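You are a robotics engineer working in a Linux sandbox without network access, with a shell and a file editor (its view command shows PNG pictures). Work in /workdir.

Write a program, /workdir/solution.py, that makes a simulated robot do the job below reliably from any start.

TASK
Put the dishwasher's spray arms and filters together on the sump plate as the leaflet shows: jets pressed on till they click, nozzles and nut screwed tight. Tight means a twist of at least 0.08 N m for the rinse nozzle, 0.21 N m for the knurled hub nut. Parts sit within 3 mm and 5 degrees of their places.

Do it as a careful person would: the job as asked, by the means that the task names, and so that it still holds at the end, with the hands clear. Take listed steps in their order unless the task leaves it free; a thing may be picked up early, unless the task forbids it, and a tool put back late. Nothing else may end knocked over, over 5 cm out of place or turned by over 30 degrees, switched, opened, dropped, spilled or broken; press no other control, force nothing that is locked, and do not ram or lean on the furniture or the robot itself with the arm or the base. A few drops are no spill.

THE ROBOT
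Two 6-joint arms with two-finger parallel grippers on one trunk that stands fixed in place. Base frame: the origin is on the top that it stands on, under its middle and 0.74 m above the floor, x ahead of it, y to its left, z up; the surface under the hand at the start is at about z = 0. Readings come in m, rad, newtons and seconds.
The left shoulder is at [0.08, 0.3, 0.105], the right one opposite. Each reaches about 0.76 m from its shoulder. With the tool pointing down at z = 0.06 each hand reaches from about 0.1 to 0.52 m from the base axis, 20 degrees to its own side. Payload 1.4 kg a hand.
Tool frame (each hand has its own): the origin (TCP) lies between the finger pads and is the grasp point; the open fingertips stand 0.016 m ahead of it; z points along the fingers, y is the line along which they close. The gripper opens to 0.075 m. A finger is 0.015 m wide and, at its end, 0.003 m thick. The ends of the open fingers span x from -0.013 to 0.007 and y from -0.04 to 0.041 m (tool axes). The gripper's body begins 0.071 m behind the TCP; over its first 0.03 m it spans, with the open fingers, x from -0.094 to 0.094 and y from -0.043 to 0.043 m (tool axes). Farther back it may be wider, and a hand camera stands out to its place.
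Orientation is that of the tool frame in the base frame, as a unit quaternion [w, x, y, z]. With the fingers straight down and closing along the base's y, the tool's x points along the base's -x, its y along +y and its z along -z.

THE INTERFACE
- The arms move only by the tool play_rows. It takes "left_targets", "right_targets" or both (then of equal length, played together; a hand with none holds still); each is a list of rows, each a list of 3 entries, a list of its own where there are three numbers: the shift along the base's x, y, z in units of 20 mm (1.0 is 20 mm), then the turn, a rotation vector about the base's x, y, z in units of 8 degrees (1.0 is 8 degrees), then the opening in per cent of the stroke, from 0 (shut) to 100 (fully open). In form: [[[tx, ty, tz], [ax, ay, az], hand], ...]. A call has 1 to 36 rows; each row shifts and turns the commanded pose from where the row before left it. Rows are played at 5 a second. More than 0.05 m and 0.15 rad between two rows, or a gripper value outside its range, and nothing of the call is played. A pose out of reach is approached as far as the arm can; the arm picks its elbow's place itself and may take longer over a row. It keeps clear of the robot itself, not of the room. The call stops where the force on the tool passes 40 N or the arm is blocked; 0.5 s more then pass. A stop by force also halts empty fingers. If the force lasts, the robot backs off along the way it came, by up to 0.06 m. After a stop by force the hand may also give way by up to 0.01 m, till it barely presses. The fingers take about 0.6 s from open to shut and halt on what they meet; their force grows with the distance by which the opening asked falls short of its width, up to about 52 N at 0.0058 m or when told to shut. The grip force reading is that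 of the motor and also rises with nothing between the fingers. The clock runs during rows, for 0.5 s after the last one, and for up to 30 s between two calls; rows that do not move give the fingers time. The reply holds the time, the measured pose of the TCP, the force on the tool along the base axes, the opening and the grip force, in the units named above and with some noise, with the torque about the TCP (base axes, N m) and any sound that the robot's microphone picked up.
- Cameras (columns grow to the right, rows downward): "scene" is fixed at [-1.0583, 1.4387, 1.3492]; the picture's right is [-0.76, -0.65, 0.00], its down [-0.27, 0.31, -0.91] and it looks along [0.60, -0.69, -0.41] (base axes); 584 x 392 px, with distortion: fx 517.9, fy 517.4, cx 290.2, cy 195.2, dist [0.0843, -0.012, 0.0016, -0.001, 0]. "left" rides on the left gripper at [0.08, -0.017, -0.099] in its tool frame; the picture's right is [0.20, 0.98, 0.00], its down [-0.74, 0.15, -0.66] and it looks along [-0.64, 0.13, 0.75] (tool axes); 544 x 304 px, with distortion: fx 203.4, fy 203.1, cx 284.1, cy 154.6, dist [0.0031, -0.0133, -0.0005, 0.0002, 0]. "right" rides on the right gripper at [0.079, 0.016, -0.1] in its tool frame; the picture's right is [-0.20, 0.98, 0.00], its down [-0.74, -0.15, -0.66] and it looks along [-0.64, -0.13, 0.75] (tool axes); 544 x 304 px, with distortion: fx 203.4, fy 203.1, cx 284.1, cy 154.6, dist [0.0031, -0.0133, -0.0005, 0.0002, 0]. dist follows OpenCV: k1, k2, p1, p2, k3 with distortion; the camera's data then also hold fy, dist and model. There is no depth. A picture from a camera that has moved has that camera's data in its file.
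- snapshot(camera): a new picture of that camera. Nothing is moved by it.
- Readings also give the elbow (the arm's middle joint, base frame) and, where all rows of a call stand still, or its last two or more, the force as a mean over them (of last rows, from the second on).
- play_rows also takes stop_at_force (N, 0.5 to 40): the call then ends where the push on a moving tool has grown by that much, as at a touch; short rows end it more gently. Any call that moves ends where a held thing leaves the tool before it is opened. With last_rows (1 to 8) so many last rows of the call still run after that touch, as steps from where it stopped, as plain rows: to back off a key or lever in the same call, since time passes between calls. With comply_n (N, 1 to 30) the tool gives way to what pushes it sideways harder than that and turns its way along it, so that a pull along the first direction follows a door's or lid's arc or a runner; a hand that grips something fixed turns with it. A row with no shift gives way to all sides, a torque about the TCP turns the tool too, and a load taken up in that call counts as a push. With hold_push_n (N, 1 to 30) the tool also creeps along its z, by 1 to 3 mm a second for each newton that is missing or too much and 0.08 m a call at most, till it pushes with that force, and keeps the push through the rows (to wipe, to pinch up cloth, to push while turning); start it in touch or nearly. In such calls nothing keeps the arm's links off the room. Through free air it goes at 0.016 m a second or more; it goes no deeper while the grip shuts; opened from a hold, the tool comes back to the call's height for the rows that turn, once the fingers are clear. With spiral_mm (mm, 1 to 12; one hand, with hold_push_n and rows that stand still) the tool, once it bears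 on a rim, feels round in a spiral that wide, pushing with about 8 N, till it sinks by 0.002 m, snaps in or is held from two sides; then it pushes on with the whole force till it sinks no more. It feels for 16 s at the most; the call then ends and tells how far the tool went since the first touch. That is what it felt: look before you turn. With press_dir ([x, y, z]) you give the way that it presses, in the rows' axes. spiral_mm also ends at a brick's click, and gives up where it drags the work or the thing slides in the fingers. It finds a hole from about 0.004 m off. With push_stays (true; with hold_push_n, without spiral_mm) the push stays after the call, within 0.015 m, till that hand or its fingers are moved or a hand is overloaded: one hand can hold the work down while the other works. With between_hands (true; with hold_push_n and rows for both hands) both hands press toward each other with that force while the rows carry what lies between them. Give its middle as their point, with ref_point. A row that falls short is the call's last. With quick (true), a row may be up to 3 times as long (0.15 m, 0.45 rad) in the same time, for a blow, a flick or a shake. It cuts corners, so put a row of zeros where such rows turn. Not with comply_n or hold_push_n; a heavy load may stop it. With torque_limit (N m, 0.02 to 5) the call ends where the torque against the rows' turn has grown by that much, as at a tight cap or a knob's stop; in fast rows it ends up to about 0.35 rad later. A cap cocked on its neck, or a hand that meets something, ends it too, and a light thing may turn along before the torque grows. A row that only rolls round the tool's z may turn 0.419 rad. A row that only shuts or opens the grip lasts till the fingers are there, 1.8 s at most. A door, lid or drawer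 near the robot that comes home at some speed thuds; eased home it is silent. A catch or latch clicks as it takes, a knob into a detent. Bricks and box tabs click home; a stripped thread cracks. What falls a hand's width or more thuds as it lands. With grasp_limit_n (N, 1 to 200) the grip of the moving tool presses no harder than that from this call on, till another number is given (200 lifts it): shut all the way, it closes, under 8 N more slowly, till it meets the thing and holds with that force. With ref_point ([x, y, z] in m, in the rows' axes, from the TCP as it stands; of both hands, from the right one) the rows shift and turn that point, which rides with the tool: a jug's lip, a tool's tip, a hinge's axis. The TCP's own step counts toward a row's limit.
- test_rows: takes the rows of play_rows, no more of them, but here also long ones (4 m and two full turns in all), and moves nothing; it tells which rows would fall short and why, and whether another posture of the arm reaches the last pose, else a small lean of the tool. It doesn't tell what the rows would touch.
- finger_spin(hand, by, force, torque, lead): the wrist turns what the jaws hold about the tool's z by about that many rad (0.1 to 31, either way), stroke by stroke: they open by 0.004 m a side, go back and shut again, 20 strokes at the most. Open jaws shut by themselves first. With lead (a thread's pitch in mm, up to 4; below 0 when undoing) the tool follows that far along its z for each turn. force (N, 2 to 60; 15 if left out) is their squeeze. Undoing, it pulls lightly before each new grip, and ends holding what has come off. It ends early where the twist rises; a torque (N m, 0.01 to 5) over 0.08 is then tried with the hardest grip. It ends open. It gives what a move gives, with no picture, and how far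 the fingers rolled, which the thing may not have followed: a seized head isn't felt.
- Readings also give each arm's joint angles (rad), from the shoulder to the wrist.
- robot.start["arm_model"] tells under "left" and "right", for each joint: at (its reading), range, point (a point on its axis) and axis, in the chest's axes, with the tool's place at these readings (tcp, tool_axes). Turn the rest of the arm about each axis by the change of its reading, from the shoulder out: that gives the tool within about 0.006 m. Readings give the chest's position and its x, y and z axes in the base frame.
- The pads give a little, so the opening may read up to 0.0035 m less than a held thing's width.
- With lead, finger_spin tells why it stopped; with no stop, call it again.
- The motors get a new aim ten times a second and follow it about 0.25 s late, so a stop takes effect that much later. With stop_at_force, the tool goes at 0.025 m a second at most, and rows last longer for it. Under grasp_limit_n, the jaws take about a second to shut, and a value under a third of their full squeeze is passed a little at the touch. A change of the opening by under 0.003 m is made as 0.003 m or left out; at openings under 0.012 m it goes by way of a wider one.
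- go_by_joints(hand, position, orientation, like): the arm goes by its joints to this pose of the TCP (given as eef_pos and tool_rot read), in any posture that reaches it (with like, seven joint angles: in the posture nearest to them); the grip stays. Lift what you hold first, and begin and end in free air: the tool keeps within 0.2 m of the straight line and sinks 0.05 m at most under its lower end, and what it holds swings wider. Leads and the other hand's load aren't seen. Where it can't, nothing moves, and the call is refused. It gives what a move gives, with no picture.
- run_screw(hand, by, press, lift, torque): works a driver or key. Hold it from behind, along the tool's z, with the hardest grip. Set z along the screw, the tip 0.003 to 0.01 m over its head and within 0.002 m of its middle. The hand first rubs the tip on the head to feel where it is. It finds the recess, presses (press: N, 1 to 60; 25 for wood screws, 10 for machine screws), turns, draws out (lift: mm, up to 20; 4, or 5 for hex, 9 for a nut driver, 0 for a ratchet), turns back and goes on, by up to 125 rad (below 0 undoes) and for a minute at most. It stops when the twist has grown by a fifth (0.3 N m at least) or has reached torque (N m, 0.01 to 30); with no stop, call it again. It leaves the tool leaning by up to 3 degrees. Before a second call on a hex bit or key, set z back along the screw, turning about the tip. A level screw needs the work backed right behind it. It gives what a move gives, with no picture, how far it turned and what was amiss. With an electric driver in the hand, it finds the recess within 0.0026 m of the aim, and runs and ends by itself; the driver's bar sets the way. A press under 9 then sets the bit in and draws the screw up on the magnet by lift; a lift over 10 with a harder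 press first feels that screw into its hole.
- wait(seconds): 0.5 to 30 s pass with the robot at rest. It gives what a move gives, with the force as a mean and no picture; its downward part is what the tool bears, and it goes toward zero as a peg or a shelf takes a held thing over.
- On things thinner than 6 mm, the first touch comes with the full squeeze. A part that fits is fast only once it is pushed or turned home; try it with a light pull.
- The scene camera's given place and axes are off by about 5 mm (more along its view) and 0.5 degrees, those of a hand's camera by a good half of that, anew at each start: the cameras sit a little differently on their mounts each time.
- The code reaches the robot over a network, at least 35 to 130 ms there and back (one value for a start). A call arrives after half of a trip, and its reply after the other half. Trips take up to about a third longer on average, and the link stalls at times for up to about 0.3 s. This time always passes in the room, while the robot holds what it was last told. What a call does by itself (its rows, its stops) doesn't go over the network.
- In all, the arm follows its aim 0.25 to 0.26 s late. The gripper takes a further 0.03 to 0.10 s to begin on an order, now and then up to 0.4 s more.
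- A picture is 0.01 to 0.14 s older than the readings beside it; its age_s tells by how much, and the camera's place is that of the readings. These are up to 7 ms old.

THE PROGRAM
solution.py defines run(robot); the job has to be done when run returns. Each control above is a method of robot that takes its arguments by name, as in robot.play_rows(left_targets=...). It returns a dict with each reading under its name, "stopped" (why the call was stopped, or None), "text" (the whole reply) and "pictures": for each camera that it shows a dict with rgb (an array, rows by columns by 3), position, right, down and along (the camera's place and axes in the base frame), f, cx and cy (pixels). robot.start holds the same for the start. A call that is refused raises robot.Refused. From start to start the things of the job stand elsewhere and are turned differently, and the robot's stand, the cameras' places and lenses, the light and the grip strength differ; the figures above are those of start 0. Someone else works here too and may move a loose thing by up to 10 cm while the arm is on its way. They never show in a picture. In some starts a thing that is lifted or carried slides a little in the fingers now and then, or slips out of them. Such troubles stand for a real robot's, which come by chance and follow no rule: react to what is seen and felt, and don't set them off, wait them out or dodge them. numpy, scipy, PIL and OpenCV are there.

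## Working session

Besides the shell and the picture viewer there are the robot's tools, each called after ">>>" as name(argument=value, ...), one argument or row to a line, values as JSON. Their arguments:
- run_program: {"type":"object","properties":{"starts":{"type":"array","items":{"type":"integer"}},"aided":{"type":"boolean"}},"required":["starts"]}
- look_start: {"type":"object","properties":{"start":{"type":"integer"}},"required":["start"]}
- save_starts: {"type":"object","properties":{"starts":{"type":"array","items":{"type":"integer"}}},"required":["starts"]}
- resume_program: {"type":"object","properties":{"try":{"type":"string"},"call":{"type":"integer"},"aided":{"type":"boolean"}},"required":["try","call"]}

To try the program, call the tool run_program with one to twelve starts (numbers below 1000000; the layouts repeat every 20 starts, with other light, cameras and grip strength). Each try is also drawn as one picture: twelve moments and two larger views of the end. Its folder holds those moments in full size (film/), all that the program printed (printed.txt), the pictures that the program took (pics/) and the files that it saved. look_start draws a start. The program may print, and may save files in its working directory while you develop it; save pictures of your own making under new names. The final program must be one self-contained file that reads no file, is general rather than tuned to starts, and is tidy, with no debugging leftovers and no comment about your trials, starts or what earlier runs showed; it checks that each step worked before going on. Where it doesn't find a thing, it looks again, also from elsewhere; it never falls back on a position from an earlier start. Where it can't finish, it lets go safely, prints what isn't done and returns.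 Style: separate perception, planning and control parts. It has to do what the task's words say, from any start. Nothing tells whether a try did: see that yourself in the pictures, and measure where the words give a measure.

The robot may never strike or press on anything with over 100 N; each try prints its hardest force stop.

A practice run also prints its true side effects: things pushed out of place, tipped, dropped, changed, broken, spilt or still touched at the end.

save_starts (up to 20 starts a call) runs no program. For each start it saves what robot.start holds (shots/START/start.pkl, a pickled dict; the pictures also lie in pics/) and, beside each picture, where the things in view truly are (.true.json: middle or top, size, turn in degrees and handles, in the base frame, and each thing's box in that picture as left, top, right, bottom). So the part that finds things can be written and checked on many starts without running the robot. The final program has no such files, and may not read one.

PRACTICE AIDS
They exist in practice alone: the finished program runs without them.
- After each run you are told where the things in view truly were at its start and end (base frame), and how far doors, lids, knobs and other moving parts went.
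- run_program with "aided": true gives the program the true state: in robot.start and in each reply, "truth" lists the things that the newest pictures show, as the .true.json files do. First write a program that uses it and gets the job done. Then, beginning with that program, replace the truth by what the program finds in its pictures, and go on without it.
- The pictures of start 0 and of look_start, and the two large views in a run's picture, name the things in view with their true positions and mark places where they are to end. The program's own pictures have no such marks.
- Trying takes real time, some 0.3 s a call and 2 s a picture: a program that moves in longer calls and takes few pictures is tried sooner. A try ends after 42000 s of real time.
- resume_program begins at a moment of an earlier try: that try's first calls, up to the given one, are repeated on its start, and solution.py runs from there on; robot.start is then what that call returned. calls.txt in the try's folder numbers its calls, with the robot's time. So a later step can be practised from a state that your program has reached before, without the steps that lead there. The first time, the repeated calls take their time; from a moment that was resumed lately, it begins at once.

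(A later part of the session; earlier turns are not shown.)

View /workdir/runs/002_start1/pics/000_scene.png

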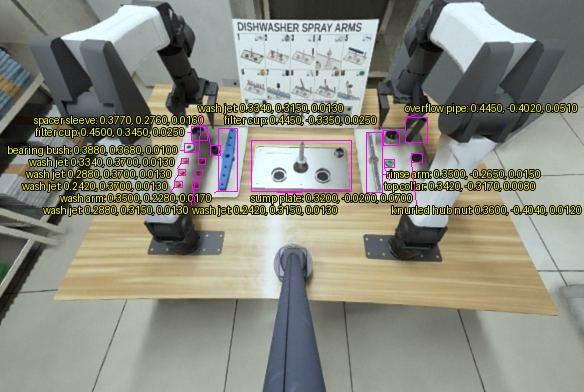

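```bash
cd /workdir; mkdir -p tmp; cat > tmp/mont.py <<'E'
import pickle, numpy as np, cv2, json
from PIL import Image
for g in range(0,20,6):
    ims=[]
    for i in range(g,min(g+6,20)):
        s=pickle.load(open(f'shots/{i}/start.pkl','rb'))
        p=s['pictures']['scene']
        im=np.zeros((400,600,3),np.uint8); r=p['rgb']; im[:r.shape[0],:r.shape[1]]=r[:400,:600]
        cv2.putText(im,str(i),(5,25),0,1,(255,0,0),2); ims.append(im)
        print(i,r.shape,p['position'],p['along'],p['f'],s['pictures']['left']['rgb'].shape,s['pictures']['left']['f'],s['pictures']['left']['dist'],s['pictures']['left']['model'],s['left_eef_pos'],s['chest position'])
    while len(ims)<6: ims.append(ims[0]*0)
    Image.fromarray(np.vstack([np.hstack(ims[:3]),np.hstack(ims[3:])])).save(f'tmp/m{g}.png')
for i in range(20):
    d={}
    for c in ['scene','left','right']:
        for t in json.load(open(f'shots/{i}/pics/000_{c}.true.json'))['things']:
            d[(t['name'],tuple(t['centre']))]=t
    print('---',i)
    print('; '.join(f"{k[0]} {k[1]} y{t['yaw']}"+(f" T{t['tilt']}" if t['tilt'] else '') for k,t in sorted(d.items())))
E
python3 tmp/mont.py
```

```text
0 (392, 584, 3) [-1.0583  1.4387  1.3492] [ 0.5982 -0.6914 -0.4053] 517.9 (304, 544, 3) 203.4 [ 0.0031 -0.0133 -0.0005  0.0002  0.    ] radial [0.3973, 0.2956, 0.127] [0.0, -0.0, 0.105]
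1 (392, 584, 3) [-0.0952  0.0015  0.6221] [ 0.4547  0.0106 -0.8906] 214.3 (304, 544, 3) 203.4 [ 0.0031 -0.0133 -0.0005  0.0002  0.    ] radial [0.3958, 0.2964, 0.1179] [0.0, -0.0, 0.105]
2 (392, 584, 3) [-0.7762  1.1119  1.0439] [ 0.6157 -0.684  -0.3912] 517.9 (304, 544, 3) 203.4 [ 0.0031 -0.0133 -0.0005  0.0002  0.    ] radial [0.3976, 0.2958, 0.1191] [-0.0001, -0.0001, 0.105]
3 (392, 584, 3) [-0.5012  0.5172  0.6516] [ 0.7248 -0.5078 -0.4656] 489.9 (304, 544, 3) 203.4 [ 0.0031 -0.0133 -0.0005  0.0002  0.    ] radial [0.3961, 0.2961, 0.1153] [0.0, -0.0001, 0.1052]
4 (392, 584, 3) [-0.6168  0.8568  0.7458] [ 0.6768 -0.646  -0.3531] 491.3 (304, 544, 3) 203.4 [ 0.0031 -0.0133 -0.0005  0.0002  0.    ] radial [0.3956, 0.2965, 0.1175] [-0.0, -0.0001, 0.105]
5 (392, 584, 3) [-0.3922  0.5086  0.9469] [ 0.6598 -0.5174 -0.545 ] 294.4 (304, 544, 3) 203.4 [ 0.0031 -0.0133 -0.0005  0.0002  0.    ] radial [0.3973, 0.2965, 0.1219] [-0.0, -0.0, 0.1051]
6 (392, 584, 3) [-0.4545  0.6245  0.5634] [ 0.7442 -0.568  -0.3515] 427.9 (304, 544, 3) 203.4 [ 0.0031 -0.0133 -0.0005  0.0002  0.    ] radial [0.3974, 0.2958, 0.107] [0.0001, 0.0, 0.1049]
7 (392, 584, 3) [-0.5847  0.7124  1.2087] [ 0.6282 -0.5669 -0.5328] 344.7 (304, 544, 3) 203.4 [ 0.0031 -0.0133 -0.0005  0.0002  0.    ] radial [0.3974, 0.2956, 0.119] [0.0001, -0.0001, 0.1051]
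8 (392, 584, 3) [-0.1888  0.5872  1.2009] [ 0.4973 -0.526  -0.69  ] 233.4 (304, 544, 3) 203.4 [ 0.0031 -0.0133 -0.0005  0.0002  0.    ] radial [0.3953, 0.2957, 0.1148] [-0.0, 0.0001, 0.1048]
9 (392, 584, 3) [-0.1268  0.695   0.9285] [ 0.4569 -0.6747 -0.5796] 271.9 (304, 544, 3) 203.4 [ 0.0031 -0.0133 -0.0005  0.0002  0.    ] radial [0.3987, 0.296, 0.1208] [0.0001, -0.0001, 0.105]
10 (392, 584, 3) [-0.0793 -0.0078  0.6411] [ 0.6644 -0.0648 -0.7446] 208.0 (304, 544, 3) 203.4 [ 0.0031 -0.0133 -0.0005  0.0002  0.    ] radial [0.3967, 0.2963, 0.1249] [0.0002, -0.0001, 0.1051]
11 (392, 584, 3) [-0.0848  0.0014  0.6331] [ 0.5883  0.0105 -0.8085] 259.1 (304, 544, 3) 203.4 [ 0.0031 -0.0133 -0.0005  0.0002  0.    ] radial [0.3981, 0.2964, 0.1172] [-0.0002, 0.0002, 0.105]
12 (392, 584, 3) [-0.2115  0.3359  1.5508] [ 0.4784 -0.3776 -0.7929] 195.8 (304, 544, 3) 203.4 [ 0.0031 -0.0133 -0.0005  0.0002  0.    ] radial [0.3993, 0.2979, 0.1202] [-0.0, 0.0, 0.1048]
13 (392, 584, 3) [-0.0819  0.0103  0.6377] [ 0.6301  0.0833 -0.772 ] 233.8 (304, 544, 3) 203.4 [ 0.0031 -0.0133 -0.0005  0.0002  0.    ] radial [0.3973, 0.2955, 0.1151] [-0.0, -0.0, 0.1049]
14 (392, 584, 3) [-0.5905  0.4626  0.5519] [ 0.8056 -0.4975 -0.3219] 461.3 (304, 544, 3) 203.4 [ 0.0031 -0.0133 -0.0005  0.0002  0.    ] radial [0.3965, 0.2962, 0.1257] [0.0, -0.0, 0.105]
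15 (392, 584, 3) [-0.022   0.7067  1.0505] [ 0.3301 -0.6561 -0.6787] 300.7 (304, 544, 3) 203.4 [ 0.0031 -0.0133 -0.0005  0.0002  0.    ] radial [0.3988, 0.2956, 0.1139] [0.0003, -0.0002, 0.1049]
16 (392, 584, 3) [-0.8169  1.2324  0.661 ] [ 0.6589 -0.7122 -0.2421] 517.9 (304, 544, 3) 203.4 [ 0.0031 -0.0133 -0.0005  0.0002  0.    ] radial [0.396, 0.2958, 0.1156] [0.0, 0.0, 0.105]
17 (392, 584, 3) [-0.7895  0.9672  1.2869] [ 0.6108 -0.6395 -0.4669] 438.6 (304, 544, 3) 203.4 [ 0.0031 -0.0133 -0.0005  0.0002  0.    ] radial [0.3969, 0.296, 0.1157] [0.0, -0.0002, 0.1049]
18 (392, 584, 3) [-0.5377  0.8586  0.9378] [ 0.6262 -0.6425 -0.4417] 407.4 (304, 544, 3) 203.4 [ 0.0031 -0.0133 -0.0005  0.0002  0.    ] radial [0.3964, 0.2961, 0.1083] [-0.0, -0.0, 0.1049]
19 (392, 584, 3) [-0.9312  0.8774  1.4138] [ 0.6562 -0.566  -0.4991] 426.2 (304, 544, 3) 203.4 [ 0.0031 -0.0133 -0.0005  0.0002  0.    ] radial [0.3975, 0.2962, 0.1129] [-0.0001, 0.0001, 0.105]
--- 0
bearing bush (0.388, 0.318, 0.01) y-90.0; filter cup (0.445, -0.385, 0.025) y-90.0; filter cup (0.45, 0.295, 0.025) y-90.0; knurled hub nut (0.36, -0.454, 0.012) y-90.0; overflow pipe (0.445, -0.452, 0.051) y-90.0; rinse arm (0.35, -0.315, 0.015) y0.0; rinse nozzle (0.245, -0.452, 0.013) y-90.0; rinse nozzle (0.245, -0.392, 0.013) y-90.0; rinse nozzle (0.3, -0.392, 0.013) y-90.0; spacer sleeve (0.388, 0.258, 0.016) y-90.0; sump plate (0.335, -0.058, 0.07) y-91.0; top collar (0.36, -0.392, 0.008) y-90.0; wash arm (0.35, 0.178, 0.017) y0.0; wash jet (0.288, 0.32, 0.013) y-90.0; wash jet (0.334, 0.265, 0.013) y-90.0; wash jet (0.334, 0.32, 0.013) y-90.0
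--- 1
bearing bush (0.388, 0.368, 0.01) y-90.0; filter cup (0.445, -0.335, 0.025) y-90.0; filter cup (0.45, 0.345, 0.025) y-90.0; knurled hub nut (0.36, -0.404, 0.012) y-90.0; overflow pipe (0.445, -0.402, 0.051) y-90.0; rinse arm (0.35, -0.265, 0.015) y0.0; spacer sleeve (0.377, 0.276, 0.016) y1.0; sump plate (0.32, -0.02, 0.07) y-90.0; top collar (0.342, -0.317, 0.008) y-54.0; wash arm (0.35, 0.228, 0.017) y0.0; wash jet (0.242, 0.315, 0.013) y-90.0; wash jet (0.242, 0.37, 0.013) y-90.0; wash jet (0.288, 0.315, 0.013) y-90.0; wash jet (0.288, 0.37, 0.013) y-90.0; wash jet (0.334, 0.315, 0.013) y-90.0; wash jet (0.334, 0.37, 0.013) y-90.0
--- 2
bearing bush (0.388, 0.318, 0.01) y-90.0; filter cup (0.445, -0.385, 0.025) y-90.0; filter cup (0.45, 0.295, 0.025) y-90.0; knurled hub nut (0.36, -0.454, 0.012) y-90.0; overflow pipe (0.445, -0.452, 0.051) y-90.0; rinse arm (0.35, -0.315, 0.015) y0.0; spacer sleeve (0.31, 0.223, 0.016) y85.0; sump plate (0.338, -0.08, 0.07) y-95.0; top collar (0.353, -0.372, 0.008) y-25.0; wash arm (0.35, 0.178, 0.017) y0.0; wash jet (0.242, 0.265, 0.013) y-90.0; wash jet (0.242, 0.32, 0.013) y-90.0; wash jet (0.288, 0.265, 0.013) y-90.0; wash jet (0.288, 0.32, 0.013) y-90.0; wash jet (0.334, 0.32, 0.013) y-90.0; wash jet (0.339, 0.289, 0.013) y82.0
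--- 3
bearing bush (0.388, 0.368, 0.01) y-90.0; filter cup (0.445, -0.335, 0.025) y-90.0; filter cup (0.45, 0.345, 0.025) y-90.0; knurled hub nut (0.36, -0.404, 0.012) y-90.0; overflow pipe (0.445, -0.402, 0.051) y-90.0; rinse arm (0.35, -0.265, 0.015) y0.0; spacer sleeve (0.386, 0.289, 0.016) y28.0; sump plate (0.332, -0.01, 0.07) y-90.0; top collar (0.36, -0.342, 0.008) y-90.0; wash arm (0.35, 0.228, 0.017) y0.0; wash jet (0.242, 0.315, 0.013) y-90.0; wash jet (0.242, 0.37, 0.013) y-90.0; wash jet (0.288, 0.315, 0.013) y-90.0; wash jet (0.288, 0.37, 0.013) y-90.0; wash jet (0.334, 0.315, 0.013) y-90.0; wash jet (0.334, 0.37, 0.013) y-90.0
--- 4
bearing bush (0.388, 0.368, 0.01) y-90.0; filter cup (0.445, -0.335, 0.025) y-90.0; filter cup (0.45, 0.345, 0.025) y-90.0; knurled hub nut (0.36, -0.404, 0.012) y-90.0; overflow pipe (0.445, -0.402, 0.051) y-90.0; rinse arm (0.35, -0.265, 0.015) y0.0; spacer sleeve (0.388, 0.308, 0.016) y-90.0; sump plate (0.326, -0.013, 0.07) y-91.0; top collar (0.36, -0.342, 0.008) y-90.0; wash arm (0.35, 0.228, 0.017) y0.0; wash jet (0.242, 0.315, 0.013) y-90.0; wash jet (0.242, 0.37, 0.013) y-90.0; wash jet (0.288, 0.315, 0.013) y-90.0; wash jet (0.288, 0.37, 0.013) y-90.0; wash jet (0.303, 0.274, 0.013) y51.0; wash jet (0.334, 0.37, 0.013) y-90.0
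--- 5
bearing bush (0.388, 0.368, 0.01) y-90.0; filter cup (0.445, -0.335, 0.025) y-90.0; filter cup (0.45, 0.345, 0.025) y-90.0; knurled hub nut (0.36, -0.404, 0.012) y-90.0; overflow pipe (0.445, -0.402, 0.051) y-90.0; rinse arm (0.35, -0.265, 0.015) y0.0; spacer sleeve (0.391, 0.319, 0.016) y135.0; sump plate (0.327, -0.015, 0.07) y-88.0; top collar (0.36, -0.342, 0.008) y-90.0; wash arm (0.35, 0.228, 0.017) y0.0; wash jet (0.242, 0.315, 0.013) y-90.0; wash jet (0.242, 0.37, 0.013) y-90.0; wash jet (0.288, 0.315, 0.013) y-90.0; wash jet (0.288, 0.37, 0.013) y-90.0; wash jet (0.334, 0.315, 0.013) y-90.0; wash jet (0.334, 0.37, 0.013) y-90.0
--- 6
bearing bush (0.388, 0.418, 0.01) y-90.0; filter cup (0.445, -0.285, 0.025) y-90.0; filter cup (0.45, 0.395, 0.025) y-90.0; knurled hub nut (0.36, -0.354, 0.012) y-90.0; overflow pipe (0.445, -0.352, 0.051) y-90.0; rinse arm (0.35, -0.215, 0.015) y0.0; spacer sleeve (0.388, 0.358, 0.016) y-90.0; sump plate (0.335, 0.023, 0.07) y-91.0; top collar (0.36, -0.292, 0.008) y-90.0; wash arm (0.35, 0.278, 0.017) y0.0; wash jet (0.242, 0.365, 0.013) y-90.0; wash jet (0.242, 0.42, 0.013) y-90.0; wash jet (0.288, 0.365, 0.013) y-90.0; wash jet (0.288, 0.42, 0.013) y-90.0; wash jet (0.334, 0.365, 0.013) y-90.0; wash jet (0.334, 0.42, 0.013) y-90.0
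--- 7
bearing bush (0.388, 0.368, 0.01) y-90.0; filter cup (0.445, -0.335, 0.025) y-90.0; filter cup (0.45, 0.345, 0.025) y-90.0; knurled hub nut (0.36, -0.404, 0.012) y-90.0; overflow pipe (0.445, -0.402, 0.051) y-90.0; rinse arm (0.35, -0.265, 0.015) y0.0; spacer sleeve (0.393, 0.32, 0.016) y-75.0; sump plate (0.327, -0.03, 0.07) y-91.0; top collar (0.36, -0.342, 0.008) y-90.0; wash arm (0.35, 0.228, 0.017) y0.0; wash jet (0.242, 0.315, 0.013) y-90.0; wash jet (0.242, 0.37, 0.013) y-90.0; wash jet (0.288, 0.315, 0.013) y-90.0; wash jet (0.288, 0.37, 0.013) y-90.0; wash jet (0.334, 0.37, 0.013) y-90.0; wash jet (0.336, 0.285, 0.013) y-148.0
--- 8
bearing bush (0.388, 0.418, 0.01) y-90.0; filter cup (0.445, -0.285, 0.025) y-90.0; filter cup (0.45, 0.395, 0.025) y-90.0; knurled hub nut (0.36, -0.354, 0.012) y-90.0; overflow pipe (0.445, -0.352, 0.051) y-90.0; rinse arm (0.35, -0.215, 0.015) y0.0; rinse nozzle (0.3, -0.352, 0.013) y-90.0; rinse nozzle (0.3, -0.292, 0.013) y-90.0; spacer sleeve (0.388, 0.358, 0.016) y-90.0; sump plate (0.333, 0.045, 0.07) y-88.0; top collar (0.36, -0.292, 0.008) y-90.0; wash arm (0.35, 0.278, 0.017) y0.0; wash jet (0.288, 0.365, 0.013) y-90.0; wash jet (0.288, 0.42, 0.013) y-90.0; wash jet (0.334, 0.365, 0.013) y-90.0; wash jet (0.334, 0.42, 0.013) y-90.0
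--- 9
bearing bush (0.388, 0.368, 0.01) y-90.0; filter cup (0.445, -0.335, 0.025) y-90.0; filter cup (0.45, 0.345, 0.025) y-90.0; knurled hub nut (0.36, -0.404, 0.012) y-90.0; overflow pipe (0.445, -0.402, 0.051) y-90.0; rinse arm (0.35, -0.265, 0.015) y0.0; spacer sleeve (0.388, 0.28, 0.016) y111.0; sump plate (0.339, -0.012, 0.07) y-94.0; top collar (0.391, -0.353, 0.008) y21.0; wash arm (0.35, 0.228, 0.017) y0.0; wash jet (0.242, 0.315, 0.013) y-90.0; wash jet (0.242, 0.37, 0.013) y-90.0; wash jet (0.288, 0.315, 0.013) y-90.0; wash jet (0.288, 0.37, 0.013) y-90.0; wash jet (0.307, 0.285, 0.013) y1.0; wash jet (0.334, 0.37, 0.013) y-90.0
--- 10
bearing bush (0.349, 0.226, 0.01) y-91.0; filter cup (0.392, -0.478, 0.025) y-91.0; filter cup (0.411, 0.202, 0.025) y-91.0; knurled hub nut (0.305, -0.545, 0.012) y-91.0; overflow pipe (0.39, -0.545, 0.051) y-91.0; rinse arm (0.298, -0.406, 0.015) y-1.0; spacer sleeve (0.344, 0.147, 0.016) y-76.0; sump plate (0.286, -0.155, 0.07) y-92.0; top collar (0.337, -0.501, 0.008) y-174.0; wash arm (0.308, 0.087, 0.017) y-1.0; wash jet (0.202, 0.176, 0.013) y-91.0; wash jet (0.203, 0.231, 0.013) y-91.0; wash jet (0.248, 0.175, 0.013) y-91.0; wash jet (0.249, 0.23, 0.013) y-91.0; wash jet (0.294, 0.174, 0.013) y-91.0; wash jet (0.295, 0.229, 0.013) y-91.0
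--- 11
bearing bush (0.396, 0.369, 0.01) y-92.0; filter cup (0.431, -0.336, 0.025) y-92.0; filter cup (0.457, 0.344, 0.025) y-92.0; knurled hub nut (0.344, -0.402, 0.012) y-92.0; overflow pipe (0.429, -0.403, 0.051) y-92.0; rinse arm (0.338, -0.263, 0.015) y-2.0; spacer sleeve (0.369, 0.287, 0.016) y24.0; sump plate (0.333, -0.026, 0.07) y-89.0; top collar (0.346, -0.34, 0.008) y-92.0; wash arm (0.354, 0.23, 0.017) y-2.0; wash jet (0.248, 0.32, 0.013) y-92.0; wash jet (0.25, 0.375, 0.013) y-92.0; wash jet (0.294, 0.319, 0.013) y-92.0; wash jet (0.296, 0.374, 0.013) y-92.0; wash jet (0.319, 0.288, 0.013) y-168.0; wash jet (0.342, 0.372, 0.013) y-92.0
--- 12
bearing bush (0.399, 0.419, 0.01) y-91.0; filter cup (0.443, -0.285, 0.025) y-91.0; filter cup (0.46, 0.395, 0.025) y-91.0; knurled hub nut (0.356, -0.352, 0.012) y-91.0; overflow pipe (0.441, -0.352, 0.051) y-91.0; rinse arm (0.349, -0.213, 0.015) y-1.0; rinse nozzle (0.296, -0.349, 0.013) y-91.0; rinse nozzle (0.297, -0.289, 0.013) y-91.0; spacer sleeve (0.397, 0.359, 0.016) y-91.0; sump plate (0.32, 0.03, 0.07) y-90.0; top collar (0.357, -0.29, 0.008) y-91.0; wash arm (0.358, 0.28, 0.017) y-1.0; wash jet (0.298, 0.368, 0.013) y-91.0; wash jet (0.299, 0.423, 0.013) y-91.0; wash jet (0.345, 0.422, 0.013) y-91.0; wash jet (0.385, 0.322, 0.013) y170.0
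--- 13
bearing bush (0.388, 0.368, 0.01) y-90.0; filter cup (0.445, -0.335, 0.025) y-90.0; filter cup (0.45, 0.345, 0.025) y-90.0; knurled hub nut (0.36, -0.404, 0.012) y-90.0; overflow pipe (0.445, -0.402, 0.051) y-90.0; rinse arm (0.35, -0.265, 0.015) y0.0; spacer sleeve (0.388, 0.308, 0.016) y-90.0; sump plate (0.331, -0.035, 0.07) y-90.0; top collar (0.352, -0.352, 0.008) y150.0; wash arm (0.35, 0.228, 0.017) y0.0; wash jet (0.242, 0.315, 0.013) y-90.0; wash jet (0.242, 0.37, 0.013) y-90.0; wash jet (0.288, 0.315, 0.013) y-90.0; wash jet (0.288, 0.37, 0.013) y-90.0; wash jet (0.334, 0.315, 0.013) y-90.0; wash jet (0.334, 0.37, 0.013) y-90.0
--- 14
bearing bush (0.388, 0.368, 0.01) y-90.0; filter cup (0.445, -0.335, 0.025) y-90.0; filter cup (0.45, 0.345, 0.025) y-90.0; knurled hub nut (0.36, -0.404, 0.012) y-90.0; overflow pipe (0.445, -0.402, 0.051) y-90.0; rinse arm (0.35, -0.265, 0.015) y0.0; spacer sleeve (0.388, 0.308, 0.016) y-90.0; sump plate (0.32, -0.02, 0.07) y-90.0; top collar (0.38, -0.349, 0.008) y-45.0; wash arm (0.35, 0.228, 0.017) y0.0; wash jet (0.242, 0.315, 0.013) y-90.0; wash jet (0.242, 0.37, 0.013) y-90.0; wash jet (0.288, 0.315, 0.013) y-90.0; wash jet (0.288, 0.37, 0.013) y-90.0; wash jet (0.334, 0.315, 0.013) y-90.0; wash jet (0.334, 0.37, 0.013) y-90.0
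--- 15
bearing bush (0.388, 0.368, 0.01) y-90.0; filter cup (0.445, -0.335, 0.025) y-90.0; filter cup (0.45, 0.345, 0.025) y-90.0; knurled hub nut (0.36, -0.404, 0.012) y-90.0; overflow pipe (0.445, -0.402, 0.051) y-90.0; rinse arm (0.35, -0.265, 0.015) y0.0; spacer sleeve (0.388, 0.308, 0.016) y-90.0; sump plate (0.32, -0.02, 0.07) y-90.0; top collar (0.393, -0.33, 0.008) y-105.0; wash arm (0.35, 0.228, 0.017) y0.0; wash jet (0.242, 0.315, 0.013) y-90.0; wash jet (0.242, 0.37, 0.013) y-90.0; wash jet (0.288, 0.315, 0.013) y-90.0; wash jet (0.288, 0.37, 0.013) y-90.0; wash jet (0.334, 0.315, 0.013) y-90.0; wash jet (0.334, 0.37, 0.013) y-90.0
--- 16
bearing bush (0.388, 0.368, 0.01) y-90.0; filter cup (0.445, -0.335, 0.025) y-90.0; filter cup (0.45, 0.345, 0.025) y-90.0; knurled hub nut (0.36, -0.404, 0.012) y-90.0; overflow pipe (0.445, -0.402, 0.051) y-90.0; rinse arm (0.353, -0.246, 0.015) y-179.0; spacer sleeve (0.388, 0.308, 0.016) y-90.0; sump plate (0.335, -0.026, 0.07) y-85.0; top collar (0.349, -0.318, 0.008) y12.0; wash arm (0.35, 0.228, 0.017) y0.0; wash jet (0.242, 0.315, 0.013) y-90.0; wash jet (0.242, 0.37, 0.013) y-90.0; wash jet (0.288, 0.315, 0.013) y-90.0; wash jet (0.288, 0.37, 0.013) y-90.0; wash jet (0.334, 0.315, 0.013) y-90.0; wash jet (0.334, 0.37, 0.013) y-90.0
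--- 17
bearing bush (0.391, 0.274, 0.01) y-90.0; filter cup (0.445, -0.429, 0.025) y-90.0; filter cup (0.453, 0.251, 0.025) y-90.0; knurled hub nut (0.36, -0.497, 0.012) y-90.0; overflow pipe (0.445, -0.496, 0.051) y-90.0; rinse arm (0.35, -0.358, 0.015) y0.0; rinse nozzle (0.245, -0.495, 0.013) y-90.0; rinse nozzle (0.245, -0.435, 0.013) y-90.0; spacer sleeve (0.391, 0.214, 0.016) y-90.0; sump plate (0.337, -0.11, 0.07) y-89.0; top collar (0.36, -0.435, 0.008) y-90.0; wash arm (0.352, 0.135, 0.017) y0.0; wash jet (0.245, 0.277, 0.013) y-90.0; wash jet (0.291, 0.277, 0.013) y-90.0; wash jet (0.337, 0.277, 0.013) y-90.0; wash jet (0.361, 0.178, 0.013) y-60.0
--- 18
bearing bush (0.388, 0.368, 0.01) y-90.0; filter cup (0.445, -0.335, 0.025) y-90.0; filter cup (0.45, 0.345, 0.025) y-90.0; knurled hub nut (0.36, -0.404, 0.012) y-90.0; overflow pipe (0.445, -0.402, 0.051) y-90.0; rinse arm (0.35, -0.265, 0.015) y0.0; spacer sleeve (0.388, 0.308, 0.016) y-90.0; sump plate (0.333, -0.023, 0.07) y-91.0; top collar (0.381, -0.35, 0.008) y-177.0; wash arm (0.35, 0.228, 0.017) y0.0; wash jet (0.242, 0.315, 0.013) y-90.0; wash jet (0.242, 0.37, 0.013) y-90.0; wash jet (0.288, 0.315, 0.013) y-90.0; wash jet (0.288, 0.37, 0.013) y-90.0; wash jet (0.334, 0.37, 0.013) y-90.0; wash jet (0.374, 0.272, 0.013) y-179.0
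--- 19
bearing bush (0.388, 0.368, 0.01) y-90.0; filter cup (0.445, -0.335, 0.025) y-90.0; filter cup (0.45, 0.345, 0.025) y-90.0; knurled hub nut (0.36, -0.404, 0.012) y-90.0; overflow pipe (0.445, -0.402, 0.051) y-90.0; rinse arm (0.35, -0.265, 0.015) y0.0; rinse nozzle (0.3, -0.342, 0.013) y-90.0; spacer sleeve (0.388, 0.308, 0.016) y-90.0; sump plate (0.32, -0.02, 0.07) y-90.0; top collar (0.36, -0.342, 0.008) y-90.0; wash arm (0.35, 0.228, 0.017) y0.0; wash jet (0.242, 0.315, 0.013) y-90.0; wash jet (0.288, 0.315, 0.013) y-90.0; wash jet (0.288, 0.37, 0.013) y-90.0; wash jet (0.334, 0.37, 0.013) y-90.0; wash jet (0.336, 0.34, 0.013) y-93.0
```

View /workdir/tmp/m0.png

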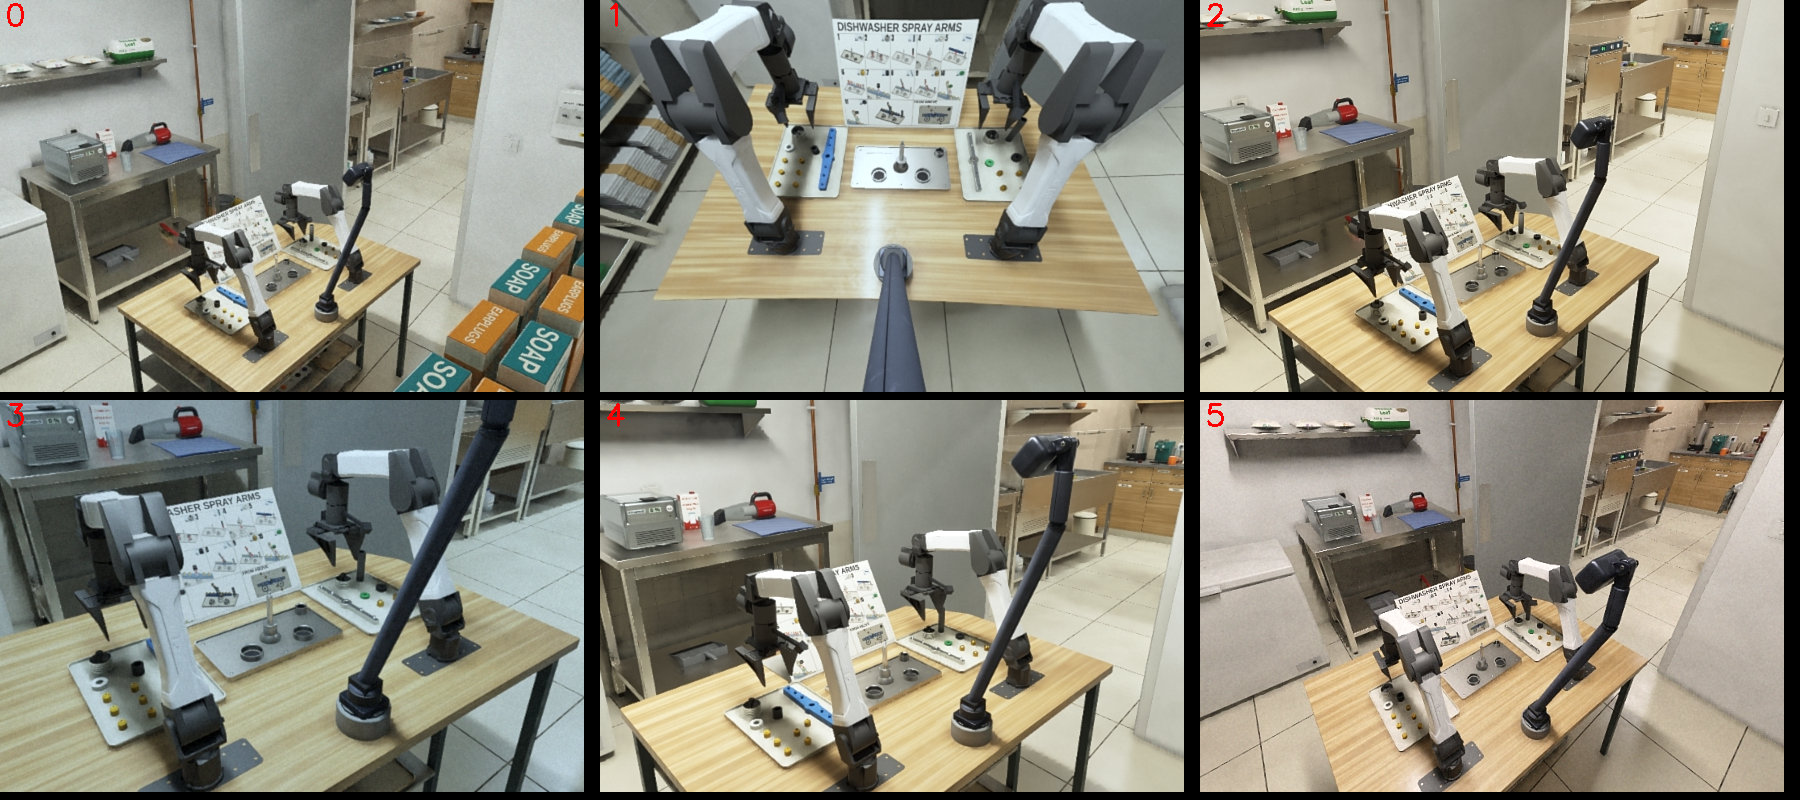

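View /workdir/tmp/m6.png

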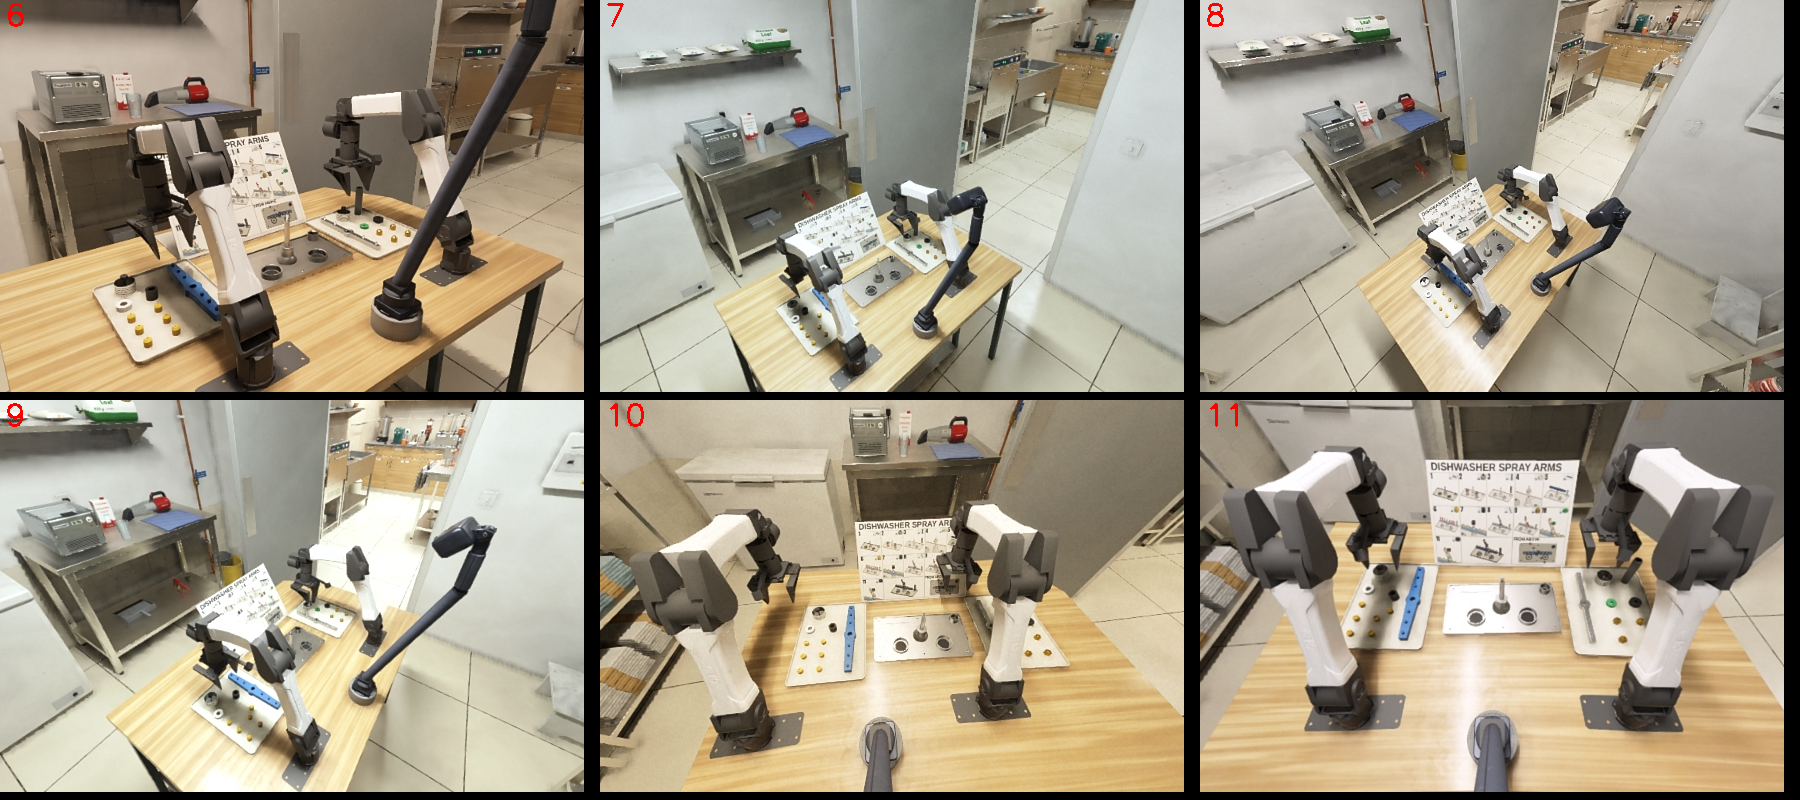

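View /workdir/tmp/m12.png

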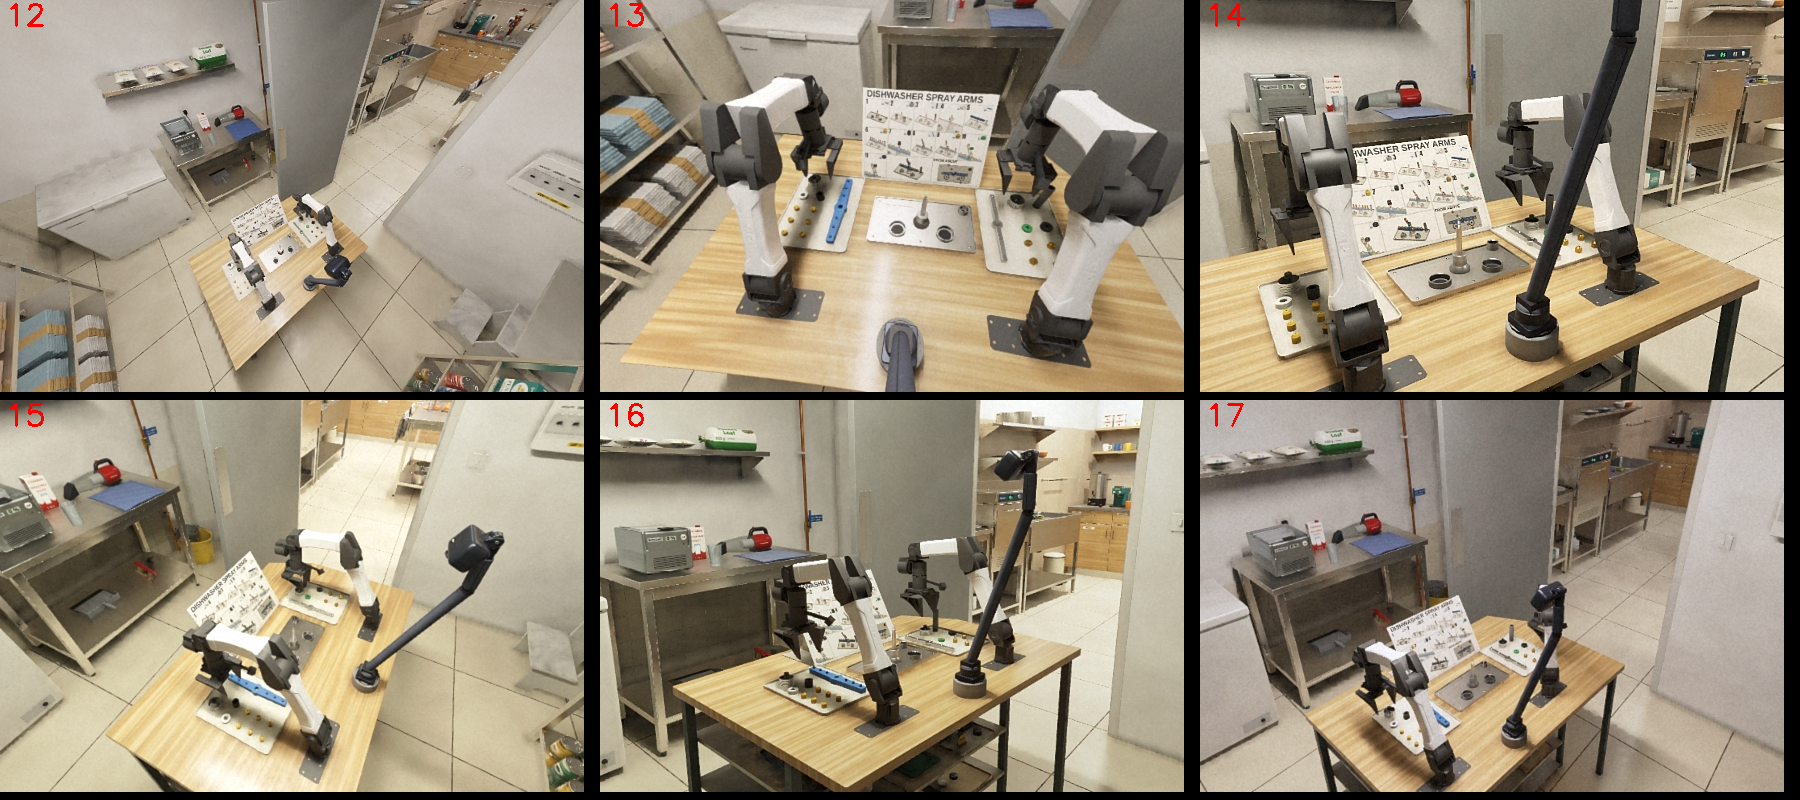

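```bash
cd /workdir; cat > tmp/up.py <<'E'
import sys, cv2
f=sys.argv[1]; s=float(sys.argv[2]); 
im=cv2.imread(f)
if len(sys.argv)>6:
    x0,y0,x1,y1=map(int,sys.argv[3:7]); im=im[y0:y1,x0:x1]
if 'r' in sys.argv[3:]: im=im[::-1,::-1]
cv2.imwrite('/workdir/tmp/up.png',cv2.resize(im,None,fx=s,fy=s,interpolation=cv2.INTER_CUBIC))
E
python3 tmp/up.py shots/11/pics/000_scene.png 4 100 40 480 280
python3 - <<'E'
import pickle,numpy as np,cv2
def ray(p,uv):
    K=np.array([[p['f'],0,p['cx']],[0,p['fy'],p['cy']],[0,0,1]])
    n=cv2.undistortPoints(np.array([[uv]],float),K,p['dist'])[0,0]
    return p['right']*n[0]+p['down']*n[1]+p['along']
p=pickle.load(open('shots/11/start.pkl','rb'))['pictures']['scene']
for uv in [(228,163),(378,165)]:
    d=ray(p,uv); print(p['position']+d*(-p['position'][2]/d[2]))
E
```

```text
[0.50391677 0.21721595 0.        ]
[ 0.50346423 -0.27530684  0.        ]
```

View /workdir/tmp/up.png

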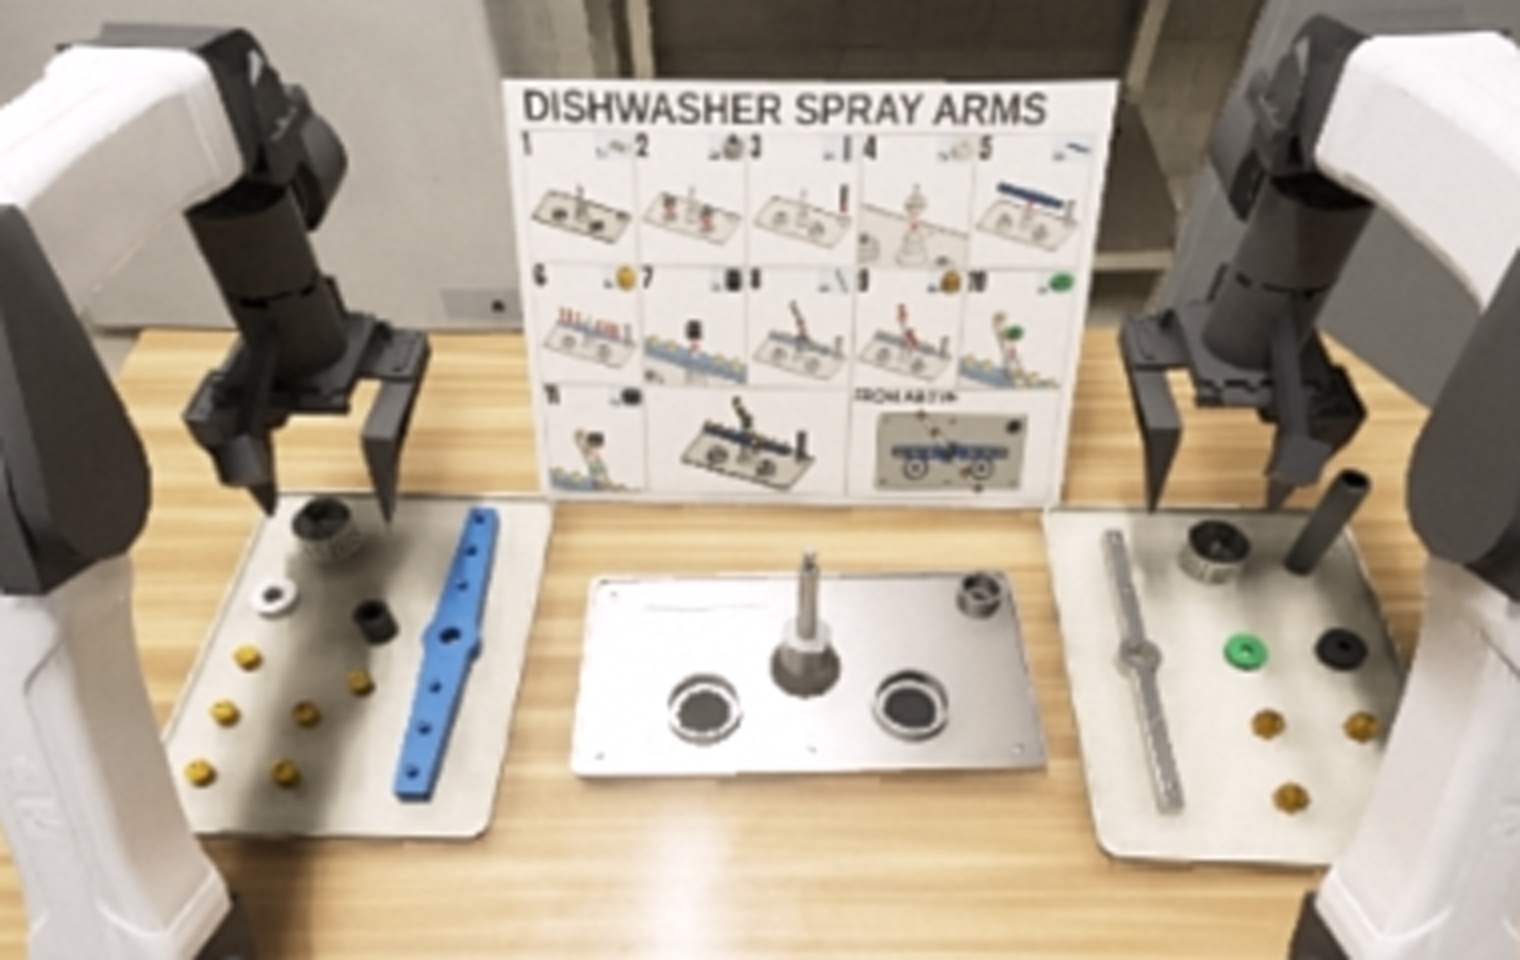

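```bash
cd /workdir; python3 - <<'E'
import pickle,numpy as np,cv2
def ray(p,uv):
    K=np.array([[p['f'],0,p['cx']],[0,p['fy'],p['cy']],[0,0,1]])
    n=cv2.undistortPoints(np.array([[uv]],float),K,p['dist'])[0,0]
    return p['right']*n[0]+p['down']*n[1]+p['along']
p=pickle.load(open('shots/11/start.pkl','rb'))['pictures']['scene']
a=[]
for uv in [(236,165),(365,166)]:
    d=ray(p,uv); a.append(p['position']+d*(-p['position'][2]/d[2])); print(a[-1])
w=np.linalg.norm(a[0]-a[1])
d1=ray(p,(226,60));d2=ray(p,(379,60)); s=w/np.linalg.norm(d1-d2)
print(p['position']+s*d1,p['position']+s*d2)
E
cat > solution.py <<'E'
import numpy as np, os, sys, pickle
from scipy.spatial.transform import Rotation as Rot
def q2R(q): return Rot.from_quat([q[1],q[2],q[3],q[0]]).as_matrix()
DOWN=np.diag([-1.,1,-1])
def rv(v): return Rot.from_rotvec(np.radians(v)).as_matrix()
def run(robot):
    print(os.getcwd(), sys.version, os.path.exists('/workdir/tmp/up.py'), __name__, dir(robot))
    st={'r':robot.start}
    def move(h,p,R):
        r=st['r']; p0=np.array(r[h+'_eef_pos']); R0=q2R(r[h+'_tool_rot'])
        d=np.array(p)-p0; w=Rot.from_matrix(R@R0.T).as_rotvec()
        n=int(max(np.linalg.norm(d)/0.03,np.linalg.norm(w)/0.12))+1
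        rows=[[list(d/n/0.02),list(np.degrees(w)/n/8),100]]*n+[[[0,0,0],[0,0,0],100]]*2
        r=robot.play_rows(**{h+'_targets':rows}); st['r']=r
        print(h,np.round(p,4),r[h+'_eef_pos'],np.round(np.degrees(Rot.from_matrix(q2R(r[h+'_tool_rot'])@R.T).as_rotvec()),2),r['stopped'],list(r.get('pictures',{})),r[h+'_wrist_force'])
        return r
    log=[]
    def snap(h):
        s=robot.snapshot(camera=h); log.append(s); return s
    r=move('left',[0.36,0.25,0.25],DOWN); print(r['text']); print(r.keys())
    s=snap('left'); print(s['text']); print(s.keys())
    for y in (0.12,0.0,-0.10):
        for x,z,pitch in ((0.42,0.17,-20),(0.47,0.24,-25)):
            move('left',[x,y,z],rv([0,pitch,0])@DOWN)
            snap('left')
    pickle.dump(log,open('log.pkl','wb'))
E
```

```text
[0.49562283 0.18982486 0.        ]
[ 0.49854981 -0.23275284  0.        ]
[0.64699951 0.1918737  0.25994711] [ 0.65378741 -0.23065925  0.25938178]
```

```bash
cd /workdir; python3 - <<'E'
s=open('solution.py').read()
a=s.index("    for y in (0.12"); b=s.index("    pickle.dump")
s=s[:a]+'''    for h,ys in (('left',(0.11,0.02)),('right',(-0.06,-0.15))):
        sg=1 if h=='left' else -1
        move(h,[0.42,0.2*sg,0.22],rv([0,-20,0])@DOWN)
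        for y in ys:
            for sl in (0.26,0.18,0.10):
                move(h,[0.497+0.5*sl-0.866*0.05,y,0.866*sl+0.025],rv([0,-20,0])@DOWN)
                snap(h)
        move(h,[0.42,y,0.22],rv([0,-20,0])@DOWN)
        move(h,[0.36,0.3*sg,0.22],DOWN)
        snap(h)
        for p in ([0.36,0.3*sg,0.12],[0.30,0.3*sg,0.08]):
            move(h,p,rv([0,20,0])@DOWN)
            snap(h)
        move(h,[0.36,0.3*sg,0.22],DOWN)
'''+s[b:]
open('solution.py','w').write(s)
E
```

```text
(no output)
```

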